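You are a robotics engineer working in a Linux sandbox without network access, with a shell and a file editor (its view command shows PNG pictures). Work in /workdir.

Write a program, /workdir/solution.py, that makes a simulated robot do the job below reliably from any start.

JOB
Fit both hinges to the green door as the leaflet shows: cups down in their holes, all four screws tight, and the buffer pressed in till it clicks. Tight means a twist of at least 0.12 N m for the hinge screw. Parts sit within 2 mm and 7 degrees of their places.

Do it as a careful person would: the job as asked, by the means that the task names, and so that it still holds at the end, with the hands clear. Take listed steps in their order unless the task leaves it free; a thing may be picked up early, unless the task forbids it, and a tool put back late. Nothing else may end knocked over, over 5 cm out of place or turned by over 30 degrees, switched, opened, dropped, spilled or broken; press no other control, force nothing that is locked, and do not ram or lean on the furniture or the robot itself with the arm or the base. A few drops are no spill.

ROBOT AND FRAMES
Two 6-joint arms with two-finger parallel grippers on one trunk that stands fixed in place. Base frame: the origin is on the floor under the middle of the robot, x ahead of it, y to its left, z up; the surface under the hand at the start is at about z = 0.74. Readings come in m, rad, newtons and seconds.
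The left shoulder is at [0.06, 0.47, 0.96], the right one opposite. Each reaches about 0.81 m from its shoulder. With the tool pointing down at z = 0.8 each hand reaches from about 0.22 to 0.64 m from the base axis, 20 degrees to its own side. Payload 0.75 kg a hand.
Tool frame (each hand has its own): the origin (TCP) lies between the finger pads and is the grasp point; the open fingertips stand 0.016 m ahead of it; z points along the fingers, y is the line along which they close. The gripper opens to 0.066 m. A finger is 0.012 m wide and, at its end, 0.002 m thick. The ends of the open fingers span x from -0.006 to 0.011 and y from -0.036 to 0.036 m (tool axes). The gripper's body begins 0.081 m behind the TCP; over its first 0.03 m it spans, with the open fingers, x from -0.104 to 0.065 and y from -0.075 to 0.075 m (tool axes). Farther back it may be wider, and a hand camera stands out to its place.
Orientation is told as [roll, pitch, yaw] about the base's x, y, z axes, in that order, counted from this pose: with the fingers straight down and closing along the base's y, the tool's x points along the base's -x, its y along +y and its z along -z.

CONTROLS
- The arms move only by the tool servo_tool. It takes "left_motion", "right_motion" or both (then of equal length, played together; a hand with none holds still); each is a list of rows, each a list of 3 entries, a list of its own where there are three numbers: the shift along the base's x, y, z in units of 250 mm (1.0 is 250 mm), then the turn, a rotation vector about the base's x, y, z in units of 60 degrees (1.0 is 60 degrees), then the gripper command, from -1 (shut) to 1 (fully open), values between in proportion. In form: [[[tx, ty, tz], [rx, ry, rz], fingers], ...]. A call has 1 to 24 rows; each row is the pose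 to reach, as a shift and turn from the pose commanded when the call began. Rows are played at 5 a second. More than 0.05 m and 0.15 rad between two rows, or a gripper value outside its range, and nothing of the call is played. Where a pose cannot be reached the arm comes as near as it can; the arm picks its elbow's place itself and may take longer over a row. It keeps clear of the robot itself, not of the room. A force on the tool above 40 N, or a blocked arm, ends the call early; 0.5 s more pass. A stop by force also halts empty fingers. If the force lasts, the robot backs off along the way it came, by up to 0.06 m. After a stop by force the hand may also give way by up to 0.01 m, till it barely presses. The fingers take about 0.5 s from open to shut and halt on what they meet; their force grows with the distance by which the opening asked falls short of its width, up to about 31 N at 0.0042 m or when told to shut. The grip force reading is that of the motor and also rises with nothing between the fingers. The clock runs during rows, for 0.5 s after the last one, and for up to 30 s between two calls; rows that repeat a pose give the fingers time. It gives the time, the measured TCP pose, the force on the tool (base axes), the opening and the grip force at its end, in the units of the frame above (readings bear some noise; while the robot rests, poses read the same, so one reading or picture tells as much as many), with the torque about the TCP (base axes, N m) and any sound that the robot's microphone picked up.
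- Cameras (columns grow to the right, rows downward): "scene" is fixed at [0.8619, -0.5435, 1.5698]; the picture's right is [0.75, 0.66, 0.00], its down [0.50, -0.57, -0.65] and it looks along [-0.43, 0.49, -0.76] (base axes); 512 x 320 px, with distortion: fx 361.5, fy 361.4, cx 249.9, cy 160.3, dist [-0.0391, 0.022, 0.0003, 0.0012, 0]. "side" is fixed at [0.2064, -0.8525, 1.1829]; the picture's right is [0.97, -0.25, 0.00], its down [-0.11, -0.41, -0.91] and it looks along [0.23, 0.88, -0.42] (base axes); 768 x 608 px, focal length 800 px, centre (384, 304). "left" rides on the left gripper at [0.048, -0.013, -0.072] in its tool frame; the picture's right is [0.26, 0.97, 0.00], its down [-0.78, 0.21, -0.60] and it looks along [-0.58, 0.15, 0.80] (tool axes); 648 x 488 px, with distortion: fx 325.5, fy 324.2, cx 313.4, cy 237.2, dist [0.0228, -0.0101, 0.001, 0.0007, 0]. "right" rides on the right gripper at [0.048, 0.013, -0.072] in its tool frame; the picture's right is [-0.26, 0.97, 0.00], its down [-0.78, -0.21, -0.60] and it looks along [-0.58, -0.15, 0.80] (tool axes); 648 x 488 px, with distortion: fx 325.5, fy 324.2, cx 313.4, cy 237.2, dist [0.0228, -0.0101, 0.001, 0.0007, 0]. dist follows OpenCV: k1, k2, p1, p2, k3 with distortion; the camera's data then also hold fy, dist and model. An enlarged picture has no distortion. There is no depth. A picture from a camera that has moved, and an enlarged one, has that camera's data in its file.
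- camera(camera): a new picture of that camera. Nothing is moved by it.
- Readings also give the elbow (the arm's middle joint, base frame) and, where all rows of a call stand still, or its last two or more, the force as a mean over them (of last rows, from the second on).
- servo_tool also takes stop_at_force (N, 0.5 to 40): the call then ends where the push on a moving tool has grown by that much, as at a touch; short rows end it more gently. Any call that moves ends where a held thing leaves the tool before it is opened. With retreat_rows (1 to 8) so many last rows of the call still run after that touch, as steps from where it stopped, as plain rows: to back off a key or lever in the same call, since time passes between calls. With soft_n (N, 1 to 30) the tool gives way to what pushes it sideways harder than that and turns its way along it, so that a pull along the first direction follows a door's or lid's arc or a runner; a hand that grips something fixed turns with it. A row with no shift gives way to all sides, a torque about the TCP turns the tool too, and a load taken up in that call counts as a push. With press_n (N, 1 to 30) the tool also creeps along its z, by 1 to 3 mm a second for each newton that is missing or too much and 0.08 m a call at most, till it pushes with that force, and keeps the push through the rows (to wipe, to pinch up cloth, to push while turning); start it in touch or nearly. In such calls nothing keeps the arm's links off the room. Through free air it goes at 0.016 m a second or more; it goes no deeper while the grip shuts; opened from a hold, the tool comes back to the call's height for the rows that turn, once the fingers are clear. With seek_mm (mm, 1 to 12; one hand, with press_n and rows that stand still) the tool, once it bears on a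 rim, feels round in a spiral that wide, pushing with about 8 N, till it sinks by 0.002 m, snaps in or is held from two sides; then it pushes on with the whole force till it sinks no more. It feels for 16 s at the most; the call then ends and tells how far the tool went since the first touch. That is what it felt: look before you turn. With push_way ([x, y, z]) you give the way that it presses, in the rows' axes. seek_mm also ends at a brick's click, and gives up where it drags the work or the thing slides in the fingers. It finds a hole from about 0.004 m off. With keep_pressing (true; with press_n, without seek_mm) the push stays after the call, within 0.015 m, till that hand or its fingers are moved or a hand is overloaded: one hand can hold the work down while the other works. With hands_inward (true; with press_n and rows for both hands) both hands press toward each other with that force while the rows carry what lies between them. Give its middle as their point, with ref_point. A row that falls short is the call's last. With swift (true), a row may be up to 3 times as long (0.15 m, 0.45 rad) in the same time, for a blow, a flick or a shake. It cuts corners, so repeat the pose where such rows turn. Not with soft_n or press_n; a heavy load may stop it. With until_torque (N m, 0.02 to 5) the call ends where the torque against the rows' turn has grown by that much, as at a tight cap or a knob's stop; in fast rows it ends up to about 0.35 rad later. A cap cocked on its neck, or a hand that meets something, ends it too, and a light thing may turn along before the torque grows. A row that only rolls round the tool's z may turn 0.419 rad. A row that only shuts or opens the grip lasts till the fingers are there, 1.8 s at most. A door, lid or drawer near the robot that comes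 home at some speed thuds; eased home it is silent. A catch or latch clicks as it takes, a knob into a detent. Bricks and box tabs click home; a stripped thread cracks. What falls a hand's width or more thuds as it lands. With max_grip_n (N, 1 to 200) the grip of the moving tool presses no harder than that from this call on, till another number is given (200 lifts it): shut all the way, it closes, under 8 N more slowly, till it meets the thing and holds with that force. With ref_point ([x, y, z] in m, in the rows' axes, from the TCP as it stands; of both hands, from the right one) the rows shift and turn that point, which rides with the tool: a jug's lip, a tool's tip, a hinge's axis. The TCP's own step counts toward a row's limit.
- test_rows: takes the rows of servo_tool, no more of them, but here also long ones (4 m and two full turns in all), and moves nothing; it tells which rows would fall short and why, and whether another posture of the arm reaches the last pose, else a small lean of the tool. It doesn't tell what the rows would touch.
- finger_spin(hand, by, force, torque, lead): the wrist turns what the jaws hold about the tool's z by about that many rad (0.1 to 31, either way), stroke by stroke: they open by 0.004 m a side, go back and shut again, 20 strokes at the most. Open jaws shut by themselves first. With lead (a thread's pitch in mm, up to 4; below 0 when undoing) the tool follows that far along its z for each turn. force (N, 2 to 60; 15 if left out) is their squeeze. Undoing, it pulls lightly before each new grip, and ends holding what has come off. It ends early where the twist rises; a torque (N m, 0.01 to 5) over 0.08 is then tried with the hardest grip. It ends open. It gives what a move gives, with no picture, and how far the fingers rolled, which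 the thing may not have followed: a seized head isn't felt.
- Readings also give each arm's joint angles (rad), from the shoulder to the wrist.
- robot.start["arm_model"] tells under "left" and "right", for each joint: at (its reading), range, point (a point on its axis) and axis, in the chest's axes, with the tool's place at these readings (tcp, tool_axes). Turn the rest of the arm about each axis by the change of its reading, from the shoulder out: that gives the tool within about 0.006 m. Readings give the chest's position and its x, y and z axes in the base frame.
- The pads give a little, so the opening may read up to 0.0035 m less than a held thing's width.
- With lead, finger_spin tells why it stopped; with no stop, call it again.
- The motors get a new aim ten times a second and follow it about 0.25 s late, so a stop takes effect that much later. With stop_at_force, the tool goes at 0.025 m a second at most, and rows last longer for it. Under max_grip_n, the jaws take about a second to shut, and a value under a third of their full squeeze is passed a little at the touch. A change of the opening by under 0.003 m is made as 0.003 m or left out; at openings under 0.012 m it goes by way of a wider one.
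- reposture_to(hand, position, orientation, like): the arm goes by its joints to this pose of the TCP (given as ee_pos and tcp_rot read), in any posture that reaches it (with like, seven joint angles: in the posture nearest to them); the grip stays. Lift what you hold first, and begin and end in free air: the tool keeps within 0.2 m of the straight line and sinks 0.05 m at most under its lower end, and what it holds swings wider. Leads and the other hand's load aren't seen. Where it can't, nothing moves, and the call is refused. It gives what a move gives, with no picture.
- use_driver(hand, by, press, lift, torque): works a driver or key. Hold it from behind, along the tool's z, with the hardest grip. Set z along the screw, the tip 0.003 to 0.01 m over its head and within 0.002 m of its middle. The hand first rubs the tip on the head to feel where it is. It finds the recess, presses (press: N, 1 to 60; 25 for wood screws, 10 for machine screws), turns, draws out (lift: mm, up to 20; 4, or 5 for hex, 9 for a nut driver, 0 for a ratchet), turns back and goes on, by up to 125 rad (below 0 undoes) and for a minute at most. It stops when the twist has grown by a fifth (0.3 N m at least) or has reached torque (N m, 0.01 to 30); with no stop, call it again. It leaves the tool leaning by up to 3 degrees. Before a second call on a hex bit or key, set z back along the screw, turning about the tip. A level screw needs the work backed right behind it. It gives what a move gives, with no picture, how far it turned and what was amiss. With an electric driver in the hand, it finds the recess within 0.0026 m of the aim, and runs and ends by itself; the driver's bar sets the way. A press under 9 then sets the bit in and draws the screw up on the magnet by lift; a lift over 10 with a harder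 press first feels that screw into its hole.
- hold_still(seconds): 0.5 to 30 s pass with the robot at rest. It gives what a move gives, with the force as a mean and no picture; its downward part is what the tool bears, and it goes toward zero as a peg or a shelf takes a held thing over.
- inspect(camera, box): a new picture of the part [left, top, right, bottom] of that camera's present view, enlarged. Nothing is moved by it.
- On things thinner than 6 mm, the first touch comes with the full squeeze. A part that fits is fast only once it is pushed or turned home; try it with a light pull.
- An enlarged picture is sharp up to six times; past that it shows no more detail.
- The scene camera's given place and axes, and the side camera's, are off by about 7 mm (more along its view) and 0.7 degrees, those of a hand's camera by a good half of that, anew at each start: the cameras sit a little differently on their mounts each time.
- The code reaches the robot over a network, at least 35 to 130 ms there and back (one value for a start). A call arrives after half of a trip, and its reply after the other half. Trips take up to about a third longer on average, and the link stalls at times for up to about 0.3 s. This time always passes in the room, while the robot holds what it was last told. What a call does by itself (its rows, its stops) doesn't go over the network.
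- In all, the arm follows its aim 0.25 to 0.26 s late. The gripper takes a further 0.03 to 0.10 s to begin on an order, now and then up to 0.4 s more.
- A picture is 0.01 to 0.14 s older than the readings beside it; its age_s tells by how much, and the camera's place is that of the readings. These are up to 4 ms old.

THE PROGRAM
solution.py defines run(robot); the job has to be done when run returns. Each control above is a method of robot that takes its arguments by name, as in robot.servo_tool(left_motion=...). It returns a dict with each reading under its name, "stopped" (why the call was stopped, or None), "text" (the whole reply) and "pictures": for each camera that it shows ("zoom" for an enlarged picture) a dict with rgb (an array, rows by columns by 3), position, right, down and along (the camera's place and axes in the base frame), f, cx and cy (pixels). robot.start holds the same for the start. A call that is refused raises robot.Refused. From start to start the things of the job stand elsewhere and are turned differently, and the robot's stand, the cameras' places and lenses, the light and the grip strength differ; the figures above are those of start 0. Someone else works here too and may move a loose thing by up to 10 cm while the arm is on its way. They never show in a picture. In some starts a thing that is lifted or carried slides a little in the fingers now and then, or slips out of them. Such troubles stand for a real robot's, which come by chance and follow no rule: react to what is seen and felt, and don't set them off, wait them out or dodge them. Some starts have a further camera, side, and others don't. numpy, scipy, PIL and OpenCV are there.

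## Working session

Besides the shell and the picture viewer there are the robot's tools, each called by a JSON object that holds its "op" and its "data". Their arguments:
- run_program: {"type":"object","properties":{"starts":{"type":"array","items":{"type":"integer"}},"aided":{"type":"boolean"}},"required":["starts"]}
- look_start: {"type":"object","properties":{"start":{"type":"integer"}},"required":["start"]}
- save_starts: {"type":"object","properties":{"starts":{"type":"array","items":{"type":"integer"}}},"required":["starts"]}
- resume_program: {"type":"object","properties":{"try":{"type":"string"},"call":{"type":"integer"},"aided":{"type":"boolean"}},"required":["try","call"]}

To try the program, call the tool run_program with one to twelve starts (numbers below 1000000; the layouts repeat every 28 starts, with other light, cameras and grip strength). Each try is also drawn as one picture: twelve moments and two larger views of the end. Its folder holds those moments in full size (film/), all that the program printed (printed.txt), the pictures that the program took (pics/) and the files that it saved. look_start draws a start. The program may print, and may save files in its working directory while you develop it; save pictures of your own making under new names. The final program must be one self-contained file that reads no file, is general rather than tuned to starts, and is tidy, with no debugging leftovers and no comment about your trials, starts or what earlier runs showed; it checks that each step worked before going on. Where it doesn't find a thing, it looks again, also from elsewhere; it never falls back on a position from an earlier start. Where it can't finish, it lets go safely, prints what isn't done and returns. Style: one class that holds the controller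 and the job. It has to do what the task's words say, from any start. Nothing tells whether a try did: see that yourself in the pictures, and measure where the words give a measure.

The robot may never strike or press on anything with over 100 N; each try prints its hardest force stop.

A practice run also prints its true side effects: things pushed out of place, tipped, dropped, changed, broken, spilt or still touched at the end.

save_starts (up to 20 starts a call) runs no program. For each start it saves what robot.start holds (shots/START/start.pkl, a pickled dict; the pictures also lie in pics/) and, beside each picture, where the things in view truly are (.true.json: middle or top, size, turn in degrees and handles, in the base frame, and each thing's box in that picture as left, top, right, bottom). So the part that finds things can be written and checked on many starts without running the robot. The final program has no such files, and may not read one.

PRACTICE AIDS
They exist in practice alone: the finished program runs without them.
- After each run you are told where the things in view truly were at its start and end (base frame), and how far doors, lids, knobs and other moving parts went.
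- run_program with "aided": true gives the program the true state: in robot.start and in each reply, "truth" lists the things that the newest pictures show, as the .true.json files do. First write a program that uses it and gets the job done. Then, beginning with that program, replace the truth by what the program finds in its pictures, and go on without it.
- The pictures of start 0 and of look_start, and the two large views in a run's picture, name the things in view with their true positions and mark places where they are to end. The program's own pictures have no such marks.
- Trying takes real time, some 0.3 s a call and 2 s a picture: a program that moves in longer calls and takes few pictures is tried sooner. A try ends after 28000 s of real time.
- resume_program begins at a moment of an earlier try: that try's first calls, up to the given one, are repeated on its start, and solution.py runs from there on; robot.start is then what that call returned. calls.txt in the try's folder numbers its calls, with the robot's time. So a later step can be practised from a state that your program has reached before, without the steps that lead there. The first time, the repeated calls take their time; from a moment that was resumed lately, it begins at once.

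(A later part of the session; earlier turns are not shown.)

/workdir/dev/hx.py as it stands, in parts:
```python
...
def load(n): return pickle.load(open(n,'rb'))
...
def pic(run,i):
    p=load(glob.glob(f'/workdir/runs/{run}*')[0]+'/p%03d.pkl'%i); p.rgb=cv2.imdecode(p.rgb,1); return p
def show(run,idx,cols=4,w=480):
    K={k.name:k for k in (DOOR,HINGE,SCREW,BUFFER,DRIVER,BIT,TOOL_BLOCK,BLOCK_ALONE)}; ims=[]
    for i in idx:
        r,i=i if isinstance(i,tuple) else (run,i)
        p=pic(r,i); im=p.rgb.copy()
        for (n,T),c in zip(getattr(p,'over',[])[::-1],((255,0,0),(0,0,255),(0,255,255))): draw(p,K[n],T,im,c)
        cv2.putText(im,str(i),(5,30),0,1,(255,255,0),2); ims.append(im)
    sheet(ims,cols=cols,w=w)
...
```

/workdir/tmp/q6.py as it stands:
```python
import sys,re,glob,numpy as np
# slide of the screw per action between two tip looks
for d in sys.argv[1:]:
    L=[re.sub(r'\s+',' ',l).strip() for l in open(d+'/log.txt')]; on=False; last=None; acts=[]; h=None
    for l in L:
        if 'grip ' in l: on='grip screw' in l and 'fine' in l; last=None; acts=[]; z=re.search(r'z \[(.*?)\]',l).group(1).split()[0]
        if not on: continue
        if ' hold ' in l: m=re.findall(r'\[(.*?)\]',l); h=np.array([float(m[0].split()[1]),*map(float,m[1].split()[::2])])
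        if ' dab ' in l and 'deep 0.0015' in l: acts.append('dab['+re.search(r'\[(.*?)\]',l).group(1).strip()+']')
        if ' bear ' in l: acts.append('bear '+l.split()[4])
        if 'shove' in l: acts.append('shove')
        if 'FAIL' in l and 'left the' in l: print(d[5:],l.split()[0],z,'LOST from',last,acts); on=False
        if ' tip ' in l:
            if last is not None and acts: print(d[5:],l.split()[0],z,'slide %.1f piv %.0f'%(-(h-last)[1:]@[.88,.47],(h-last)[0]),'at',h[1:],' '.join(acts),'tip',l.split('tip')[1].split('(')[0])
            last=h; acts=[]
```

```bash
cd /workdir; sed -i "s/if 'grip ' in l: on=/if 'grip ' in l and 'FAIL' not in l: on=/" tmp/q6.py; python3 tmp/q6.py runs/046* runs/049* runs/050* | cut -c5-130
```

```text
start12 202 0.53 slide -0.0 piv 0 at [-1.1  0.8] dab[4.3 -2. 3.1] tip  [ 4.8 -1.9 3.5] 
start12 204 0.53 slide 0.0 piv 0 at [-1.2  0.9] dab[0.5 -1.5 2.8] tip  [ 1.3 -1.6 3.3] 
start12 206 0.53 slide 0.0 piv 1 at [-1.3  1. ] dab[-0.1 -0.5 2.6] tip  [ 0.2 -0.5 2.5] 
start12 208 0.53 slide 0.2 piv 1 at [-1.6  1.1] bear 2.5 tip  [-0. -0.1 0. ] 
start12 259 0.53 slide 0.4 piv 1 at [-2.3  0.2] dab[-0.4 -0.1 -0.] tip  [-0.4 -0. -0.4] 
start12 285 0.6 slide -0.3 piv -11 at [0.4 1. ] dab[-0.7 -0.9 -0.1] tip  [1.1 0.2 0.1] 
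start12 311 0.79 slide 0.9 piv -2 at [-0.5  2.4] dab[1.8 -0.1 1.1] tip  [3. 0.7 1.9] 
start12 313 0.79 slide 1.6 piv -25 at [-2.1  1.9] dab[-0.2 0.4 -0.6] tip  [6.8 2. 2.3] 
start12 348 0.67 slide 0.2 piv 0 at [-2.4  1.8] dab[-0.3 0.7 -0.9] tip  [ 0.8 0. -0.8] 
start31 250 0.6 slide 0.0 piv 1 at [ 0.5 -1.2] dab[0.2 -0.5 0.5] tip  [ 1.4 0.3 -0. ] 
start31 304 0.53 slide 0.2 piv -1 at [-1.   0.9] dab[-0.2 -0.9 -1.2] tip  [ 0.6 -1.1 -1.3] 
start31 354 0.53 slide 0.2 piv 1 at [-0.5  0.7] dab[0.6 0.7 0.4] tip  [-0. -1.4 1. ] 
start31 356 0.53 slide -0.3 piv 0 at [-0.2  0.7] bear 0.1 tip  [ 1. -0.6 0.3] 
start31 407 0.6 slide -0.1 piv 0 at [-0.7  0.1] dab[0.8 -0.1 0.7] tip  [1.6 0.1 0.3] 
start31 409 0.6 slide 0.4 piv 0 at [-1.1  0.1] dab[0.5 1. 0.1] tip  [0.6 0.9 0.8] 
start31 411 0.6 slide -0.1 piv 0 at [-1.   0.1] bear 0.6 tip  [ 0.3 -0.1 0. ] 
start31 503 0.84 slide -0.0 piv -1 at [-1.7  3.6] dab[0.3 0.3 -0.3] tip  [ 2.2 0.8 -0.5] 
start4 218 0.53 slide 0.8 piv 0 at [-2.   1.1] dab[1.2 -0.4 0.8] tip  [0.5 0.4 1.6] 
start4 220 0.53 slide -0.0 piv -3 at [-2.7  2.5] bear 2.4 tip  [ 1.8 -1. -1.8] 
start4 275 0.79 slide -0.0 piv 1 at [-0.9  2. ] dab[0.7 -1.2 2.4] tip  [ 0.3 -1.7 2.6] 
start4 277 0.79 slide 0.0 piv 1 at [-0.9  2. ] dab[-1.3 1.6 -0.2] tip  [-1.5 1.1 -0.1] 
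start4 327 0.79 slide 3.2 piv -4 at [-2.4  1.2] dab[-1.5 1. -1.8] tip  [-2. 2.6 1.2] 
start4 329 0.79 slide 0.2 piv 1 at [-2.7  1.3] dab[0.1 0.4 -1.1] tip  [-1.1 0.7 -1. ] 
start4 345 0.79 slide 0.0 piv 1 at [-2.7  1.3] dab[1.5 1.4 0.8] tip  [ 5.5 -0.2 0.7] 
start4 347 0.79 slide 0.0 piv 0 at [-2.8  1.4] shove tip  [ 1.4 2.2 -1.4] 
start4 373 0.67 slide 0.4 piv -0 at [-0.1  1.4] dab[0.8 -0.8 -0.8] tip  [-0.8 -0.2 -0.3] 
start36 380 0.67 slide 0.1 piv 0 at [ 1.  -0.4] dab[0.6 0. -1.] tip  [ 0.2 -0.1 -0.5] 
start36 430 0.6 slide 0.1 piv 0 at [-0.5 -0.9] dab[-0.1 0.4 -0.4] tip  [ 0.1 -0.2 -0.6] 
start36 459 0.79 slide 0.4 piv 3 at [-0.6 -0. ] dab[2.2 -0.5 0.2] tip  [ 1.1 -0.1 0.7] 
start36 461 0.79 slide 0.0 piv 1 at [-1.3  1.3] bear -0.6 tip  [ 2.8 -0.5 1.1] 
start36 463 0.79 slide 0.1 piv 1 at [-2.3  2.9] dab[0.3 -1.6 -0.7] tip  [ 0.9 -0.9 -1.6] 
start36 487 0.84 slide -0.3 piv 0 at [-0.4  1.2] dab[0.9 1. 1.6] tip  [2.6 1.1 1.1] 
start36 489 0.84 slide -0.3 piv -10 at [-0.1  1.2] dab[0.8 0.6 1.2] tip  [2.7 1.1 1.1] 
start36 496 0.84 slide 0.4 piv -2 at [-1.7  2.6] dab[0.9 0.3 1.1] tip  [2.9 0.1 1.8] 
start36 498 0.84 slide -0.5 piv 1 at [-0.4  1.2] dab[0.6 0.6 1.7] tip  [-1.5 0.8 1. ] 
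start36 500 0.84 slide 0.2 piv 1 at [-0.6  1.2] dab[-0.5 0.2 1.2] tip  [0.4 0.7 1.3] 
start36 502 0.84 slide -0.2 piv 0 at [-0.3  1. ] bear -0.3 tip  [ 0.8 -0.8 1.1] 
start36 504 0.84 slide 0.1 piv 0 at [-0.4  1. ] dab[-0.1 -1. 1.] tip  [0.3 0.2 1.2] 
start36 506 0.84 slide 0.0 piv -0 at [-0.4  1. ] bear 0.0 tip  [1.8 0.1 0.9] 
start36 508 0.84 slide -0.0 piv 0 at [-0.4  1.1] dab[0.1 -0.4 1.1] tip  [ 2.2 -0.7 0.2] 
start36 510 0.84 slide 0.1 piv 0 at [-0.5  1.1] dab[-1.2 -0.4 -1.2] tip  [-3.3 0.9 -1.1] 
start48 226 0.53 slide 0.3 piv -2 at [-1.   1.1] dab[0.5 -0.4 -1.] tip  [ 1.2 0.7 -1.2] 
start48 254 0.67 slide 0.2 piv 0 at [-0.9  1.8] dab[0.3 -0.3 -0.5] tip  [ 1.5 0.6 -1. ] 
start48 303 0.53 slide 0.4 piv -0 at [-0.   1.2] dab[-0.1 -1.1 -0.7] tip  [-0.1 1.1 -1.4] 
start48 328 0.6 slide 0.5 piv -1 at [-0.8  1.8] dab[-0.1 0.2 -0.9] tip  [ 2.1 -1.8 -1.9] 
start28 261 0.6 slide -0.3 piv -12 at [-0.   1.6] dab[0.3 0.2 -1.2] tip  [ 3.5 -1.7 -1. ] 
start28 268 0.6 slide -0.1 piv 0 at [-0.1  1.7] dab[-0.3 -0.6 -1.1] tip  [ 0.6 -0.6 -1.2] 
start28 293 0.53 slide -0.1 piv -1 at [0.2 0.6] dab[3.1 -2.3 3.1] tip  [ 3.9 -2.1 2.6] 
start28 295 0.53 slide 0.3 piv -0 at [-0.1  0.6] dab[-1.1 -0.9 -0.] tip  [-1.4 -0. -0. ] 
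start28 324 0.79 slide -0.0 piv 1 at [-1.3  0.9] dab[0.9 -0.8 2.1] tip  [ 1.9 -1.4 1.5] 
start28 326 0.79 slide 0.0 piv -0 at [-1.3  0.9] dab[-0.2 1.3 1.9] tip  [0.8 0.7 1.3] 
start28 328 0.79 slide 0.0 piv -0 at [-1.3  0.8] bear 2.0 tip  [-0.6 1.1 -0.6] 
start28 353 0.67 LOST from [-1.5 -0.2  0.7] []
start33 197 0.53 slide -0.0 piv -0 at [-1.8  1.1] dab[1. -0.3 0.1] tip  [0.7 0.3 0.2] 
start33 262 0.79 slide -0.0 piv 0 at [-1.7  2.7] dab[0. -0. -0.7] tip  [-0.4 0.2 -0.4] 
start33 294 0.53 LOST from [17.6 -4.   2.2] []
start33 358 0.6 slide -0.0 piv -0 at [-3.3  3. ] dab[0.5 0.1 -0.6] tip  [ 0.7 2.1 -1.3] 
start33 383 0.53 slide -0.0 piv 0 at [-0.4  0.5] dab[0.7 0.1 1.2] tip  [1.3 0.6 0.9] 
start33 385 0.53 slide 0.0 piv 0 at [-0.4  0.5] bear 0.1 tip  [0.8 0.4 1.1] 
start33 387 0.53 slide 0.0 piv -1 at [-0.4  0.5] dab[2. 1.8 3.5] tip  [3.6 2.4 3. ] 
start33 389 0.53 slide 1.5 piv -2 at [-2.   0.3] dab[-1.2 -1.1 1.8] tip  [ 2. -0.2 2.8] 
start33 391 0.53 slide 3.4 piv -1 at [-5.7 -0.1] bear 3.1 tip  [-1.3 -0.1 1.5] 
start33 393 0.53 slide 0.0 piv -1 at [-5.7 -0.1] dab[-1.3 -0.8 -0.6] tip  [-0.6 -0.2 -0.5] 
start34 229 0.6 slide 2.0 piv 0 at [-3.7  0.7] dab[-1. -2.4 0.2] tip  [-2.5 -1.5 1.5] 
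start34 231 0.6 slide 0.0 piv 1 at [-3.8  0.8] dab[1.8 0.8 1.8] tip  [0.1 0.9 2. ] 
start34 232 0.6 LOST from [ 0.1 -3.8  0.8] []
start35 204 0.53 slide 0.4 piv -2 at [-1.3  1.7] dab[-0.4 -0.4 -1.1] tip  [ 0.4 -0.1 -0.8] 
start35 253 0.53 slide 0.1 piv -1 at [-1.7  0.2] dab[0.6 0.5 -0.1] tip  [ 0.1 -0.2 -0.2] 
start35 281 0.53 slide 0.2 piv -0 at [-2.1  1.6] dab[0.2 -0.4 -0.4] tip  [-0.1 -0.7 -0.3] 
start35 309 0.67 slide -0.1 piv -0 at [-0.5  3. ] dab[0.2 -0.1 -0.6] tip  [ 1.8 0.4 -1.3] 
```

```bash
cd /workdir; ls runs/050*/stop*; python3 -c "
import sys,glob; sys.path.insert(0,'dev')
from hx import *
for f in sorted(glob.glob('runs/050*/stop*')): print(f); print(load(f).text[:700])
"; awk '$1>=290 && $1<=312' runs/050_start33/log.txt | cut -c1-160; ls runs/050_start28/film | head -20
```

```text
runs/050_start28/stop116.pkl
runs/050_start28/stop116.pkl
t: 327.2
left_ee_pos: [0.6937, 0.206, 0.8837]
left_tcp_rot: [0.145, -0.745, -0.763]
left_wrist_force: [1.7, -0.3, -1.7]
left_ft_torque: [0.03, 0.06, 0.03]
left_width: 0.0
left_grip_force: 23.6
left_joint angles: [0.356, 0.846, 0.0, 1.014, 0.258, 0.55, -0.52]
left_elbow: [0.3072, 0.378, 1.1139]
right_ee_pos: [0.2422, -0.4499, 1.063]
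right_tcp_rot: [0.024, -0.436, 0.066]
right_wrist_force: [0.3, 0.3, 0.3]
right_ft_torque: [0.02, -0.04, -0.06]
right_width: 0.066
right_grip_force: 0.0
right_joint angles: [0.096, -0.895, 0.0, 2.299, 0.012, 1.302, 0.023]
right_elbow: [-0.1359, -0.4889, 1.1942]
left joints allow a turn about the tool's z of: [2.443, -3.491]
chest position: [-0.0001, -0.0001, 0.9601
290    dab [ 0.  -0.6 -2.3] deep 0 
291    dab [1.  0.4 2. ] deep 0 
292    dab [-0.4 -0.8 -0.8] deep 0 
293 hold True 0.41 w 9.5 [-5.1 17.6  4.3] [-4.  -0.3  2.2] pic 68
293 door True 0.65 [506.2   4.5] 0.75 hinge -0.6 [-1.0, 0.0] pic 68
293 tip [ 2.1 -0.3  5.1] ([0.605, -0.14, 0.771], 19)
294 FAIL the screw left the fingers
295 STEP see whether a screw is in its hole look_again t=673 real=615
297 take_aim False
299 door True 0.73 [502.1   3.4] -0.21 hinge -1.7 [-3.0, -1.0] pic 69
299 stands False 0.00 [0. 0.] [0. 0. 0.] ([0.669, -0.144, 0.744], 77) pic 69
301 door True 0.66 [501.7   4.7] -0.35 hinge -0.6 [-3.0, -1.0] pic 70
301 stands False 0.00 [0. 0.] [0. 0. 0.] ([0.669, -0.144, 0.744], 77) pic 70
301 STEP set screw 1 stand t=686 real=628
303 examine screw [ 598. -134.  761.] False 0.22
305 examine screw [ 665. -140.  743.] True 0.80
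305 FAIL no grip brings the screw to its place
306 STEP set screw 1 stand t=698 real=640
308 examine screw [ 671. -138.  743.] True 0.80
308 FAIL no grip brings the screw to its place
309 STEP set screw 1 stand t=704 real=646
311 examine screw [ 671. -138.  743.] True 0.73
311 grip screw right rough z [ 0.64 -0.45 -0.62] x [0.8 0.5 0.4] q [ 0.4  1.   1.   0.6  0.6 -1. ]
00_0s.png
01_28s.png
02_67s.png
03_89s.png
04_137s.png
05_187s.png
06_275s.png
07_349s.png
08_488s.png
09_604s.png
10_789s.png
11_842s.png
```

```bash
cd /workdir; awk '$1>=645 && $1<=720' runs/050_start33/log.txt | grep -v "hold\|door" | cut -c1-130 | head -50;  awk '$1>=495 && $1<=600' runs/050_start35/log.txt | grep -v "hold\|door" | cut -c1-130 | head -70
```

```text
645 refine buffer True 0.83 pic 143
645 set down
645 grip buffer right fine z [ 0.71  0.   -0.71] x [-0.7  0.  -0.7] q [0.3 0.7 1.7 0.9 1.1 0.9]
648 refine buffer True 0.90 pic 144
650    dab [-0.  -0.2 -0.2] deep 0 
651    dab [-0.2  0.6 -0.8] deep 0.002 
652    shut w 14.5
661    dab [-0.4  0.2  0. ] deep 0 
662 tip [ 0.1 -0.7  7.2] ([0.394, 0.005, 0.774], 2)
663    dab [-0.1  0.6  1.5] deep 0.0015 
664 tip [0.3 0.3 1.1] ([0.395, 0.006, 0.768], 2)
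665    bear 6 sank 0.3 [0.7 0.8 1.1] F [3.6, 2.2, 3.2] -0.02
666 tip [1.4 1.1 1.1] ([0.396, 0.007, 0.768], 2)
667    dab [1.1 1.2 1.5] deep 0.0015 
668 tip [1.5 1.  1. ] ([0.396, 0.007, 0.768], 2)
669    dab [-0.6 -1.3  0. ] deep 0.0015 
670 tip [ 0.3 -1.7 -0.3] ([0.394, 0.004, 0.767], 2)
671    dab [-0.4 -1.2  0.7] deep 0.0015 
672 tip [ 0.  -1.1  0.2] ([0.394, 0.004, 0.767], 1)
673    bear 6 sank 0.0 [-0.2  0.   0.4] F [1.0, -0.4, 1.0] 0.03
674 tip [ 0.2 -0.9  0.1] ([0.395, 0.004, 0.767], 1)
675    dab [0.1 2.4 1.2] deep 0.0015 
676 tip [1.5 1.4 1. ] ([0.396, 0.007, 0.768], 2)
677    dab [0.3 0.4 1.3] deep 0.0015 
678 tip [1.2 0.8 1.1] ([0.396, 0.006, 0.768], 2)
679    dab [ 0.6 -0.3  1.3] deep 0.0015 
680 tip [0.5 0.3 1. ] ([0.395, 0.006, 0.768], 2)
681    bear 6 sank -0.0 [-0.3  0.5  1.4] F [1.8, 2.1, 3.5] 0.07
682 tip [0.7 0.6 1. ] ([0.395, 0.006, 0.768], 2)
683    dab [ 0.  -0.1  1.3] deep 0.0015 
684 tip [-0.2 -0.1  1. ] ([0.394, 0.006, 0.768], 2)
685    bear 6 sank -0.1 [-1.   0.4  1.3] F [0.9, 0.4, 0.4] -0.06
686 tip [-0.7  0.5  1. ] ([0.394, 0.006, 0.768], 2)
687    dab [-0.4 -0.7 -0.3] deep 0.0015 
688 tip [-0.5 -2.  -0.7] ([0.394, 0.004, 0.767], 2)
689    dab [-1.2 -1.6 -1. ] deep 0.0015 
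690 tip [ 0.1 -1.6 -1. ] ([0.394, 0.003, 0.766], 2)
694 stands True 0.88 [1.5 0.1] [-0.2  2.4 -8.2] ([0.394, 0.003, 0.76], 0) pic 163
694 STEP press the buffer in press_buffer t=1403 real=1439
695    shut w 0.0
697    shut w 0.0
698    dab [-0.9 -1.3  0.1] deep 0 
699    dab [0.  2.  1.1] deep 0 
700    dab [-0.2  1.6 -0.6] deep 0 
701    dab [ 1.  -0.2  0.8] deep 0.002 
702    bear 12 sank 0.2 [ 0.5 -1.2  0.5] F [-1.4, -1.2, 4.5] 0.07
703    bear 17 sank 0.1 [ 0.4 -1.1  0.4] F [-0.5, 0.0, 9.2] -0.01
704    bear 22 sank 0.2 [ 0.7 -1.1  0.3] F [-0.7, -0.4, 13.4] -0.01
705    bear 27 sank 0.1 [ 0.7 -1.1  0.2] F [-0.6, 0.5, 17.5] 0.0
706    bear 32 sank 1.2 [ 1.3 -0.8 -1.1] F [-0.5, -2.0, 20.4] 0.04 heard: snap
501    dab [-1.   0.6 -1.8] deep 0 
502    dab [ 1.  -1.   0.3] deep 0 
503    dab [ 0.5 -0.6 -0. ] deep 0 
504 tip [ 0.4 -0.6  7.1] ([0.352, 0.1, 0.775], 2)
505    dab [-0.  -0.3  0.6] deep 0.0015 
506 tip [ 0.3 -0.5  0.6] ([0.352, 0.101, 0.768], 1)
507    bear 6 sank -1.2 [-1.7  1.4  2.2] F [-0.2, 0.7, 1.3] -0.04
508 tip [-1.   0.3  2.2] ([0.351, 0.102, 0.769], 2)
509    dab [0.1 1.  1.4] deep 0.0015 
510 tip [0.1 1.3 1.2] ([0.352, 0.103, 0.768], 3)
511    bear 6 sank -0.1 [-0.  -0.4  1.5] F [0.2, 1.0, 3.5] 0.06
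512 tip [0.5 1.2 1.5] ([0.352, 0.103, 0.768], 3)
513    dab [0.6 1.6 1.7] deep 0.0015 
514 tip [0.8 2.1 1.8] ([0.352, 0.104, 0.768], 2)
515    dab [ 1.  -1.4  1.2] deep 0.0015 
516 tip [ 0.8 -1.5  0.5] ([0.352, 0.101, 0.767], 2)
517    dab [0.3 1.5 1.9] deep 0.0015 
518 tip [ 1.   2.2 -0.1] ([0.353, 0.104, 0.768], 2)
519    dab [-0.8 -0.5 -0. ] deep 0.0015 
520 tip [0.1 0.3 1.2] ([0.352, 0.102, 0.768], 2)
521    bear 6 sank -0.2 [1.3 0.2 1.4] F [1.2, 1.7, 1.9] -0.03
522 tip [1.8 0.5 1.3] ([0.354, 0.103, 0.768], 2)
523    dab [0.  0.3 1.6] deep 0.0015 
524 tip [-0.3  1.3  1.5] ([0.351, 0.104, 0.768], 2)
525    bear 6 sank 0.0 [-0.2  0.   1.7] F [1.3, 0.7, 2.3] -0.02
526 tip [-0.3  2.1  1.3] ([0.352, 0.104, 0.768], 2)
527    dab [-0.6  1.6  1.5] deep 0.0015 
528 tip [-1.8  1.8  0. ] ([0.35, 0.104, 0.768], 2)
529    dab [-0.9 -2.  -1.1] deep 0.0015 
530 tip [-0.6 -1.   0.1] ([0.351, 0.099, 0.767], 2)
531    bear 6 sank 0.1 [-0.2  0.   0.3] F [1.1, 3.9, 0.6] 0.04
532 tip [-0.6  0.9 -0.3] ([0.351, 0.099, 0.766], 2)
533    dab [-0.3  0.7  1.5] deep 0.0015 
534 tip [ 0.  -1.6  0.3] ([0.352, 0.098, 0.768], 2)
535    dab [1.6 1.1 1.2] deep 0.0015 
536 tip [ 3.7 -0.4  1.2] ([0.355, 0.101, 0.768], 2)
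537    dab [ 0.2 -0.4  1.5] deep 0.0015 
538 tip [ 1.8  0.6 -0.1] ([0.354, 0.103, 0.768], 2)
539    dab [-1.  -1.4  0.2] deep 0.0015 
540 tip [-0.6  0.4 -0.6] ([0.352, 0.103, 0.768], 2)
541    bear 6 sank -0.1 [-0.5  0.3  0.2] F [1.1, 1.8, 1.1] 0.01
542 tip [-0.9  0.5 -0.4] ([0.351, 0.103, 0.768], 2)
543    dab [ 0.4 -0.4 -0.1] deep 0.0015 
544 tip [0.3 2.7 1.7] ([0.352, 0.105, 0.768], 2)
545    dab [1.  0.5 2.1] deep 0.0015 
546 tip [-0.6  2.   1.3] ([0.351, 0.104, 0.768], 2)
547    dab [0.5 0.2 1.5] deep 0.0015 
548 tip [-0.9  2.   1.7] ([0.351, 0.103, 0.768], 2)
549    dab [-0.2  0.1  1.8] deep 0.0015 
550 tip [-1.7 -1.3  1.3] ([0.35, 0.1, 0.768], 2)
551    dab [-0.2  0.2  0.5] deep 0.0015 
552 tip [-0.7 -2.1  0.6] ([0.351, 0.1, 0.767], 2)
553    dab [-0.4 -0.9 -1.7] deep 0.0015 
554 tip [ 0.4 -1.1 -2. ] ([0.352, 0.099, 0.764], 2)
558 stands True 0.91 [ 0.9 -0.1] [-0.1  5.8 -8. ] ([0.351, 0.1, 0.76], 0) pic 135
558 STEP press the buffer in press_buffer t=1105 real=1120
562    shut w 0.0
563    shut w 0.0
564    dab [-0.7 -0.1  0.4] deep 0 
565    dab [0.5 0.5 0.2] deep 0 
566    dab [ 0.3  0.2 -0.1] deep 0.002 
567    bear 12 sank -0.0 [ 0.2  0.5 -0.1] F [-1.5, 1.7, 6.9] 0.0
568    bear 17 sank 0.0 [-0.1  0.7 -0.1] F [-0.2, 1.6, 9.1] 0.0
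569    bear 22 sank 0.2 [-0.1  0.6 -0.3] F [-0.5, 1.5, 12.4] 0.0
570    bear 27 sank 1.2 [ 0.2  0.3 -1.5] F [0.4, -1.6, 18.6] 0.02 heard: snap
571    bear 0 sank -1.0 [ 0.   0.7 -0.5] F [-0.8, 1.2, 1.2] -0.03
572 STEP  park t=1134 real=1144
574 STEP  park t=1140 real=1148
```

```bash
cd /workdir; awk '$1>=490 && $1<=560' runs/050_start35/log.txt | grep "door\|hold" | cut -c1-130 | sed -n '1,16p;50,70p'; python3 -c "
import sys; sys.path.insert(0,'dev')
from hx import *
for i in (108,109,110,111,118,125,134,135): print(i,[(t['centre'],t['yaw']) for t in pic('050_start35',i).truth if t['name']=='wall unit door'])
show('050_start35',[108,109,110,111,134,135],3,480)
"
```

```text
494 hold True 0.89 w 14.6 [0.1 0.8 0.4] [ 0.8  0.2 -1.1] pic 106
497 hold True 0.86 w 14.6 [0.  0.7 0.6] [ 0.7  0.1 -1.1] pic 107
499 door True 0.95 [452.7 102.7] 0.29 pic 108
504 hold True 0.82 w 14.6 [0.  0.5 0.7] [ 0.7  0.1 -1.1] pic 109
504 door True 0.63 [452.9 103.2] 0.30 pic 109
506 hold True 0.82 w 14.6 [0.1 1.1 0.6] [ 0.7  0.1 -1.2] pic 110
506 door True 0.55 [452.8 103.5] 0.29 pic 110
508 hold True 0.74 w 14.6 [0.1 1.5 0.5] [ 0.7  0.1 -1.2] pic 111
508 door True 0.58 [452.7 103.9] 0.27 pic 111
510 hold True 0.80 w 14.6 [-0.1  1.4  0.7] [ 0.7  0.1 -1.2] pic 112
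510 door True 0.57 [452.9 104.2] 0.26 pic 112
512 hold True 0.78 w 14.6 [0.  1.3 0.6] [ 0.7  0.1 -1.2] pic 113
512 door True 0.55 [452.5 104.4] 0.23 pic 113
514 hold True 0.76 w 14.6 [-0.2  1.6  0.8] [ 0.7  0.  -1.3] pic 114
514 door True 0.83 [452.6 104. ] 0.24 pic 114
516 hold True 0.78 w 14.6 [-0.2  1.7  1. ] [ 0.7  0.1 -1.3] pic 115
550 hold True 0.83 w 14.6 [0.6 2.1 0.7] [ 0.6  0.1 -1.2] pic 132
550 door True 0.55 [452.6 103.5] 0.28 pic 132
552 hold True 0.70 w 14.6 [0.6 2.  0.9] [ 0.6  0.1 -1.2] pic 133
552 door True 0.93 [452.3 104.1] 0.25 pic 133
554 hold True 0.63 w 14.6 [0.7 1.9 0.7] [ 0.5  0.1 -1.1] pic 134
554 door True 1.00 [452.6 102.6] 0.22 pic 134
558 door True 0.91 [452.4  97.8] 0.33 pic 135
108 [([0.457, 0.1, 0.749], -90.0)]
109 [([0.457, 0.1, 0.749], -90.0)]
110 [([0.457, 0.1, 0.749], -90.0)]
111 [([0.457, 0.1, 0.749], -90.0)]
118 [([0.457, 0.1, 0.749], -90.0)]
125 [([0.457, 0.1, 0.749], -90.0)]
134 [([0.456, 0.1, 0.749], -90.0)]
135 [([0.456, 0.1, 0.749], -90.0)]
```

View /workdir/tmp/a.png

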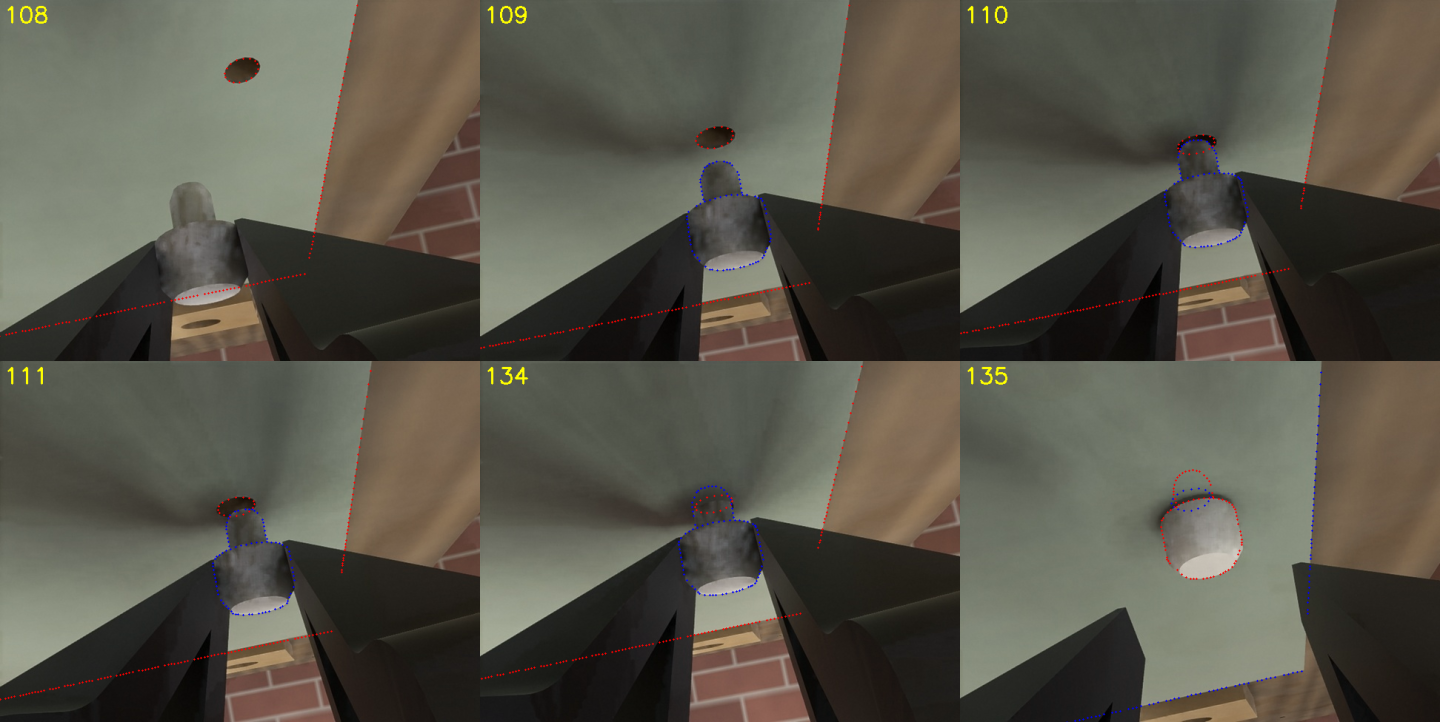

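```bash
cd /workdir; sed -n 376,444p src/e_look.py; sed -n 150,226p src/c_vision.py
```

```text
        raise RuntimeError(f"a {thing.kind.name} is not found again")

    def move_door(self, pose):
        """Take note of the door's pose, and carry along what is on it."""
        riding = [thing for thing in self.things if not thing.kind.flat and self.on_door(carry(thing.pose, thing.kind.middle))]
        for thing in riding:
            thing.pose = pose @ inv(self.door.pose) @ thing.pose
        self.door.pose = pose

    def fit_door(self, picture, point, loose=1.0, screens=()):
        """Correct the door's pose near a point, by its own edges and those of the hinges in it."""
        hinges = [thing for thing in self.things if thing.kind is HINGE and thing.seat is not None]
        others = [*screens] + [(arm.held.kind, self.tool(arm) @ arm.grip.hold) for arm in self.arms if arm.held]
        others += [(thing.kind, thing.pose) for thing in self.things if thing.kind in (SCREW, BUFFER) and thing.seat is not None]
        start = shift(0, 0, TABLE + BOARD - self.door.pose[2, 3]) @ self.door.pose
        for hinge in hinges:
            if norm(hinge.pose[:3, 3] - point) < 0.04:
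                return self.fit_flange(picture, hinge, start, loose, others)
        whole = shape("door", "any", DOOR.parts + [carry(hinge.seat, part) for hinge in hinges for part in HINGE.parts],
                      DOOR.marks + [(carry(hinge.seat, line), up) for hinge in hinges for line, up in HINGE.marks],
                      MM, flat=True)
        fit = track(picture, whole, start, np.r_[1e-4, 1e-4, 0.012 * loose, 0.004 * loose, 0.004 * loose, 0.0008],
                    np.array([5, 3.5, 2, 1.2, 0.7]) * [loose, loose, loose ** 0.5, 1, 1], shift(point), others)
        self.door.score = fit.score if fit.count > 50 else 0
        if self.door.score > 0.4:
            self.move_door(shift(fit.pose[:3, 3]) @ rz(heading(fit.pose)))
        return self.door.score > 0.4

    def fit_flange(self, picture, hinge, door, loose, others):
        """Correct the door's pose by a close view of a hinge, which may have turned in its hole."""
        def best(poses, windows, margin=0.0):
            fits = [track(picture, FLANGE, pose, [0.003, 0.003, 0.04, 0.002, 0.002, 0.0007], windows, pose,
                          others + [(DOOR, door @ shift(0, 0, -0.002))]) for pose in poses]
            return max(fits, key=lambda fit: fit.score + margin * (fit is fits[0]))

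        guess = door @ hinge.seat
        fit = best([guess] + [guess @ shift(carry(rz(angle), [far, 0, 0])) for far in np.arange(0.003, 0.0031 + 0.004 * loose, 0.004)
                              for angle in circle(round(2000 * far))], (2.5, 1.5, 1, 0.7), 0.04)
        for step in (3, 1.5):
            fit = best(rolled(fit.pose, np.multiply(step, both_ways(0, 1, 2, 3, 4)[1:3 + 3 * int(step)])), (1.5, 1, 0.7), 0.04)
        self.door.score = fit.score if fit.count > 50 else 0
        if self.door.score < 0.45:
            return False
        cup, door = shift(hinge.seat[:3, 3]), shift((fit.pose - guess)[:3, 3]) @ door
        edge = track(picture, EDGE, door, [1e-4, 1e-4, 0.015, 0.001, 0.001, 1e-4], (2, 1.2, 0.7), fit.pose,
                     others + [(HINGE, fit.pose), (RIM, fit.pose)])
        self.move_door(shift(fit.pose[:3, 3]) @ rz(heading(edge.pose if edge.score > 0.6 else door)) @ inv(cup))
        hinge.seat = cup @ rz(heading(inv(self.door.pose) @ fit.pose))
        hinge.pose = self.door.pose @ hinge.seat
        return True

    def find_door(self):
        """Find the door afresh from above."""
        for attempt in range(3):
            pictures = []
            for arm in self.arms:
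                cost, joints = self.viewpoint(arm, self.door.pose[:3, 3], 0.42, (15, 30, 45), chance=attempt)
                if np.isfinite(cost) and not arm.held:
                    self.travel(arm, joints)
                    pictures.append(self.picture(arm))
            score, pose = stamp(pictures, "green", *face((-0.13, -0.1985, BOARD), (0.13, 0.1985, BOARD)),
                                heading(self.door.pose) + np.arange(-45, 46, 3) * DEG)
            if score > 0.25:
                self.move_door(pose @ shift(0, 0, BOARD))
                if all([self.fit_door(picture, self.door.pose[:3, 3], 3.0) for picture in pictures]):
                    self.door.lost = False
                    return
        raise RuntimeError("the door is not found again")

    return [planes @ inv(pose) for planes in kind.planes]


def track(picture, kind, pose, doubt, windows=(3, 2, 1, 0.6), about=None, others=()):
    """Pull a pose onto the picture's edges, which are sought within ever narrower windows (mm).

    doubt holds the prior spread of turn and shift in the frame about.  Returns the pose, the
    share of the edges that is in sight, the share of those that fit (score), their number and
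    the information matrix of the fit.
    """
    about = shift(carry(pose, kind.middle)) if about is None else about
    inner, x, prior = inv(about) @ pose, np.zeros(6), np.diag(np.asarray(doubt, float) ** -2)
    screens = [planes for other in others for planes in solids(*other)]
    for window in windows:
        index, pixels, normals = edges(picture, kind, about @ twist(x) @ inner)
        shown = len(index) and (sample(unhindered(picture), pixels) > 0.99) & ~hidden(
            skin(kind, about @ twist(x) @ inner, index), picture.pose[:3, 3], screens)
        if np.sum(shown) < 12:
            return Record(pose=pose, score=0, share=0, count=0, information=0 * prior)
        dots = np.median(scale(picture, carry(pose, kind.points[index])))
        reach = max(window * MM * dots, 2)
        steps = np.arange(-np.ceil(reach) - 1, np.ceil(reach) + 2)
        probes = pixels[:, None] + steps[:, None] * normals[:, None]
        strength = contrast(kind.look, *(sample(d, probes) for d in slopes(picture, kind.look)),
                            normals[:, :1, None], normals[:, 1:, None])
        middle = strength[:, 1:-1]
        peaks = ((middle >= strength[:, :-2]) & (middle > strength[:, 2:]) & (middle > 0.016)
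                 & (sample(unhindered(picture), probes[:, 1:-1]) > 0.99))
        merit = peaks * middle ** 0.5 * np.exp(-0.7 * (steps[1:-1] / reach) ** 2)
        found = np.flatnonzero(shown & peaks.any(1))
        best = merit[found].argmax(1)
        a, b, c = (strength[found, best + k] for k in range(3))
        targets = pixels[found] + normals[found] * (steps[best + 1] + 0.5 * (a - c) / (a - 2 * b + c))[:, None]

        def misses(x):
            points = carry(about @ twist(x) @ inner, kind.points[index[found]])
            return ((project(picture, points) - targets) * normals[found]).sum(1)

        for tightness in (0.8, 0.5, 0.35):
            miss = misses(x)
            jac = np.array([(misses(x + 1e-6 * d) - miss) / 1e-6 for d in np.eye(6)]).T
            weights = (1 + (miss / (reach * tightness)) ** 2) ** -2 / (2.0 + (0.7 * MM * dots) ** 2)
            information = jac.T @ (jac * weights[:, None])
            x = x - np.linalg.solve(information + prior, jac.T @ (weights * miss) + prior @ x)
    fitting, weights = found[abs(misses(x)) < max(0.3 * MM * dots, 0.9)], kind.weights[index]
    return Record(pose=about @ twist(x) @ inner, count=len(fitting), information=information,
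                  score=weights[fitting].sum() / max(weights[shown].sum(), 20), share=shown.mean())


def sweep(picture, kind, poses, reach, keep=4):
    """Slide each pose on its level to where its edges fit best, and return the best few."""
    dots = scale(picture, carry(poses[0], kind.middle))
    factor = min(1, 130 / kind.size / dots, 1 / (0.3 * MM * dots))
    small = Record(rgb=cv2.resize(picture.rgb, None, fx=factor, fy=factor, interpolation=cv2.INTER_AREA),
                   f=picture.f * factor, centre=(picture.centre + 0.5) * factor - 0.5, pose=picture.pose, cache={})
    rows, columns = small.rgb.shape[:2]
    shown, pad, maps = cv2.resize(unhindered(picture), (columns, rows)) > 0.99, int(reach * dots * factor) + 1, []
    for angle in circle(16):
        edge = contrast(kind.look, *slopes(small, kind.look), np.cos(angle), np.sin(angle)) * shown
        edge = cv2.dilate(np.minimum(edge / 0.06, 1).astype(np.float32), np.ones((3, 3)))
        maps.append(np.pad(edge - 0.7 * cv2.blur(edge, (15, 15)), pad))
    results = []
    for pose in poses:
        _, pixels, normals = edges(small, kind, pose)
        votes = np.zeros((2 * pad + 1, 2 * pad + 1), np.float32)
        for i in np.linspace(0, len(pixels) - 1, min(150, len(pixels))).astype(int):
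            x, y = np.round(pixels[i]).astype(int)
            if 0 <= x < columns and 0 <= y < rows:
                angle = round(np.arctan2(normals[i, 1], normals[i, 0]) * 8 / np.pi) % 16
                votes += maps[angle][y:y + 2 * pad + 1, x:x + 2 * pad + 1]
        _, best, _, at = cv2.minMaxLoc(votes)
        middle = carry(pose, kind.middle)
        moved = on_level(small, project(small, middle) + at - pad, middle[2])
        results.append((best / min(150, len(pixels) + 1), shift(moved - middle) @ pose))
    return [pose for _, pose in sorted(results, key=lambda result: -result[0])[:keep]]
```

```bash
cd /workdir; awk '$1>=400 && $1<=450' runs/050_start33/log.txt | cut -c1-150; echo; awk '$1>=528 && $1<=565' runs/050_start33/log.txt | cut -c1-150
```

```text
401 refine driver True 0.65 pic 99
403    dab [-1.  -0.5 -0.9] deep 0 
404    dab [-0.3  0.8 -0.5] deep 0 
405    dab [-0.2  0.5 -0.9] deep 0.0 
406    shut w 43.1
408    shut w 43.0
410    shut w 43.0
412    shut w 43.1
414 hold True 0.52 w 43.0 [2.6 2.  0.4] [-0.7  1.6 -3. ] pic 100
416 hold True 0.53 w 43.0 [ 3.8  1.8 -0.2] [-0.6  1.7 -3.2] pic 101
418    dab [-0.9 -1.3 -3.1] deep 0 
419    dab [-0.1  0.2 -1.1] deep 0 
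420 aim True bit 0.50 screw 0.68 [ 1.8 -0.3 16.6] pic 102
421    dab [ 0.2  0.5 -0. ] deep 0 
422 aim True bit 0.55 screw 0.55 [0.1 0.8 8.6] pic 103
423    dab [-0.4  0.9 -0.5] deep 0.003 
424    bear 14 sank 10.1 [ -7.3   0.9 -10.6] F [0.5, 0.9, -1.9] 0.02
425    bear 18 sank 6.6 [ -7.5  -0.8 -17.2] F [-2.1, -0.6, 5.7] 0.05
426    bear 22 sank 0.4 [ -3.4   2.9 -17.6] F [0.0, 1.2, 10.6] 0.02
427    bear 26 sank -0.1 [ -3.3   5.4 -17.5] F [0.8, 1.6, 12.9] -0.01
428    bear 30 sank -0.0 [ -3.3   5.4 -17.4] F [1.3, 2.0, 14.3] -0.05
429    bear 30 sank -0.0 [ -3.3   5.6 -17.4] F [0.6, 3.0, 14.8] -0.04
430    bear 0 sank 0.1 [-2.8  4.5 -6.3] F [-1.5, -0.5, -4.1] -0.01
431    pull -20 [  7.9  10.   24.7  25.7 -44.9   7.9] F [1.1, 1.6, -6.4] [-0.01, 0.06, 0.04]
432 FAIL the screw has not gone down
433 STEP see whether a screw is in its hole look_again t=939 real=897
436 hold True 0.73 w 42.8 [4.5 0.3 0.2] [-0.3  1.3 -3.4] pic 104
438    dab [-1.6  0.2 -3. ] deep 0 
439    dab [1.  0.  0.3] deep 0.003 
443 refine driver True 0.56 pic 105
443 set down
446 door True 0.62 [500.3   6.7] -0.37 hinge 3.3 [2.0, -1.0] pic 106
446 stands True 0.90 [0.5 0. ] [-0.1 -0.  -0.4] ([0.594, -0.14, 0.766], 0) pic 106
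446 STEP tighten screw 1 drive t=962 real=919
446 grip driver right fine z [ 1.    0.   -0.09] x [0.1 0.  1. ] q [ 0.8  0.6  1.4  0.1  1.1 -0.8]
449 refine driver True 0.60 pic 107

529 refine driver True 0.83 pic 120
531    dab [-0.5 -0.3  0.4] deep 0 
532    dab [-0.3 -0.2  0.1] deep 0.0 
533    shut w 41.6
535 hold True 0.88 w 41.6 [ 0.1 -0.2 -0.3] [-0.2  0.   0.3] pic 121
538 hold True 0.81 w 41.6 [ 0.2 -0.1 -0.3] [-0.4  0.   0.5] pic 122
540    dab [-1.5 -0.4 -5.1] deep 0 
541    dab [-0.5  1.2 -2.3] deep 0 
542 aim False bit 0.67 screw 0.00 [-0.9  2.2 15.7] pic 123
542 FAIL the screw is not seen under the bit
543 STEP find the door find_door t=1135 real=1138
547 door True 0.79 [498.9   5.3] -0.44 pic 124
547 STEP see whether a screw is in its hole look_again t=1148 real=1153
550 hold True 0.83 w 41.6 [ 0.4 -0.  -0.4] [-0.9 -0.   0.7] pic 125
552    dab [-0.6  0.6 -2.7] deep 0 
553    dab [ 0.4  0.2 -1. ] deep 0.003 
557 refine driver True 0.73 pic 126
557 set down
559 door True 0.68 [501.6   3.9] -0.37 hinge 2.5 [0.0, -1.0] pic 127
559 stands True 0.88 [-0.6 -1.9] [-0.2  0.3 -0.3] ([0.6, 0.138, 0.766], 0) pic 127
559 STEP tighten screw 4 drive t=1172 real=1178
559 grip driver left fine z [ 0.97  0.   -0.26] x [0.3 0.  1. ] q [ 0.8  0.7  1.3 -0.   0.9  0. ]
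561 refine driver True 0.68 pic 128
563    dab [ 0.8 -1.9  0.7] deep 0 
564    dab [ 0.3  1.  -0.4] deep 0 
565    dab [-0.   0.5  0.6] deep 0.0 
```

```bash
cd /workdir; python3 -c "
import sys; sys.path.insert(0,'dev')
from hx import *
show('050_start33',[100,102,103,123,110,131],3,560)
"; awk '$1>=450 && $1<=480' runs/050_start33/log.txt | cut -c1-150; awk '$1>=566 && $1<=585' runs/050_start33/log.txt | cut -c1-150
```

```text
451    dab [ 0.4 -0.4  0.2] deep 0 
452    dab [-0.6  1.2 -0.1] deep 0.0 
453    dab [ 0.8 -0.1  0.9] deep 0.0 
454    shut w 41.6
456 hold True 0.75 w 41.6 [0.4 0.5 0. ] [-0.8 -0.3  1.6] pic 108
459 hold True 0.76 w 41.6 [0.5 0.4 0. ] [-0.6 -0.3  1.7] pic 109
461    dab [-1.8  1.  -2.9] deep 0 
462    dab [-0.4 -0.7 -0.3] deep 0 
463 aim True bit 0.70 screw 0.66 [-0.4  0.1 17.4] pic 110
464    dab [1.3 0.3 0. ] deep 0 
465    dab [-0.8 -0.1  1.7] deep 0 
466 aim True bit 0.65 screw 0.60 [-1.   0.4 10. ] pic 111
467    dab [ 1.2 -0.4 -0.2] deep 0.003 
468    bear 14 sank 1.5 [ 1.8 -0.9 -1.7] F [4.9, 2.3, 3.2] -0.03
469    bear 18 sank 0.9 [ 1.5 -0.8 -2.6] F [5.0, 2.5, 3.9] 0.0
470    bear 22 sank 1.6 [ 1.  -0.9 -4.2] F [3.9, 1.7, 6.2] 0.0
471    bear 26 sank 3.2 [ 1.3 -1.  -7.4] F [4.6, 2.1, 8.9] -0.01
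472    bear 30 sank 4.9 [ -0.3  -1.2 -12.3] F [1.6, 2.0, 11.7] 0.01
473    bear 30 sank 0.3 [ -0.   -0.9 -12.5] F [-1.1, -0.9, 15.4] 0.29 heard: click
474    bear 0 sank 0.0 [-0.9 -0.5 -1.5] F [1.8, 0.2, -2.4] 0.4
475    pull -20 [  8.2   8.   26.9  26.8 -43.   -2.3] F [4.8, 3.6, -5.0] [-0.02, 0.02, -0.06]
476 STEP tighten screw 2 drive t=1012 real=986
478 hold True 0.81 w 41.6 [0.5 1.2 0.1] [-0.3 -0.4  1.8] pic 112
480    dab [-1.7  0.2 -1.8] deep 0 
566    shut w 41.6
568 hold True 0.74 w 41.6 [ 0.1 -0.2  0.2] [-1.7 -0.1  1.5] pic 129
571 hold True 0.82 w 41.6 [0.2 0.1 0.1] [-2.3 -0.   1.9] pic 130
573    dab [-1.1 -0.  -3.8] deep 0 
574    dab [-0.2 -0.1 -0.2] deep 0 
575 aim True bit 0.79 screw 0.74 [ 0.1  0.6 18.2] pic 131
576    dab [-0.9  1.2 -0.2] deep 0 
577    dab [1.1 0.7 0.3] deep 0 
578 aim True bit 0.79 screw 0.73 [0.4 1.6 9.1] pic 132
579    dab [-0.1 -1.7 -0.9] deep 0.003 
580    bear 14 sank 1.7 [ 0.4 -0.3 -2.6] F [3.0, -2.1, 2.3] 0.1
581    bear 18 sank 0.4 [ 0.7 -0.3 -3. ] F [1.6, -0.9, 4.8] -0.04
582    bear 22 sank 1.9 [ 0.7 -0.4 -4.8] F [1.6, -1.0, 6.4] 0.03
583    bear 26 sank 3.0 [ 0.  -0.6 -7.8] F [1.9, 0.4, 8.0] 0.01
584    bear 30 sank 4.6 [ -0.   -0.4 -12.4] F [2.7, -1.9, 10.1] -0.02
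585    bear 30 sank 2.4 [ -0.7  -0.4 -14.8] F [-1.5, 0.3, 12.8] 0.35 heard: click
```

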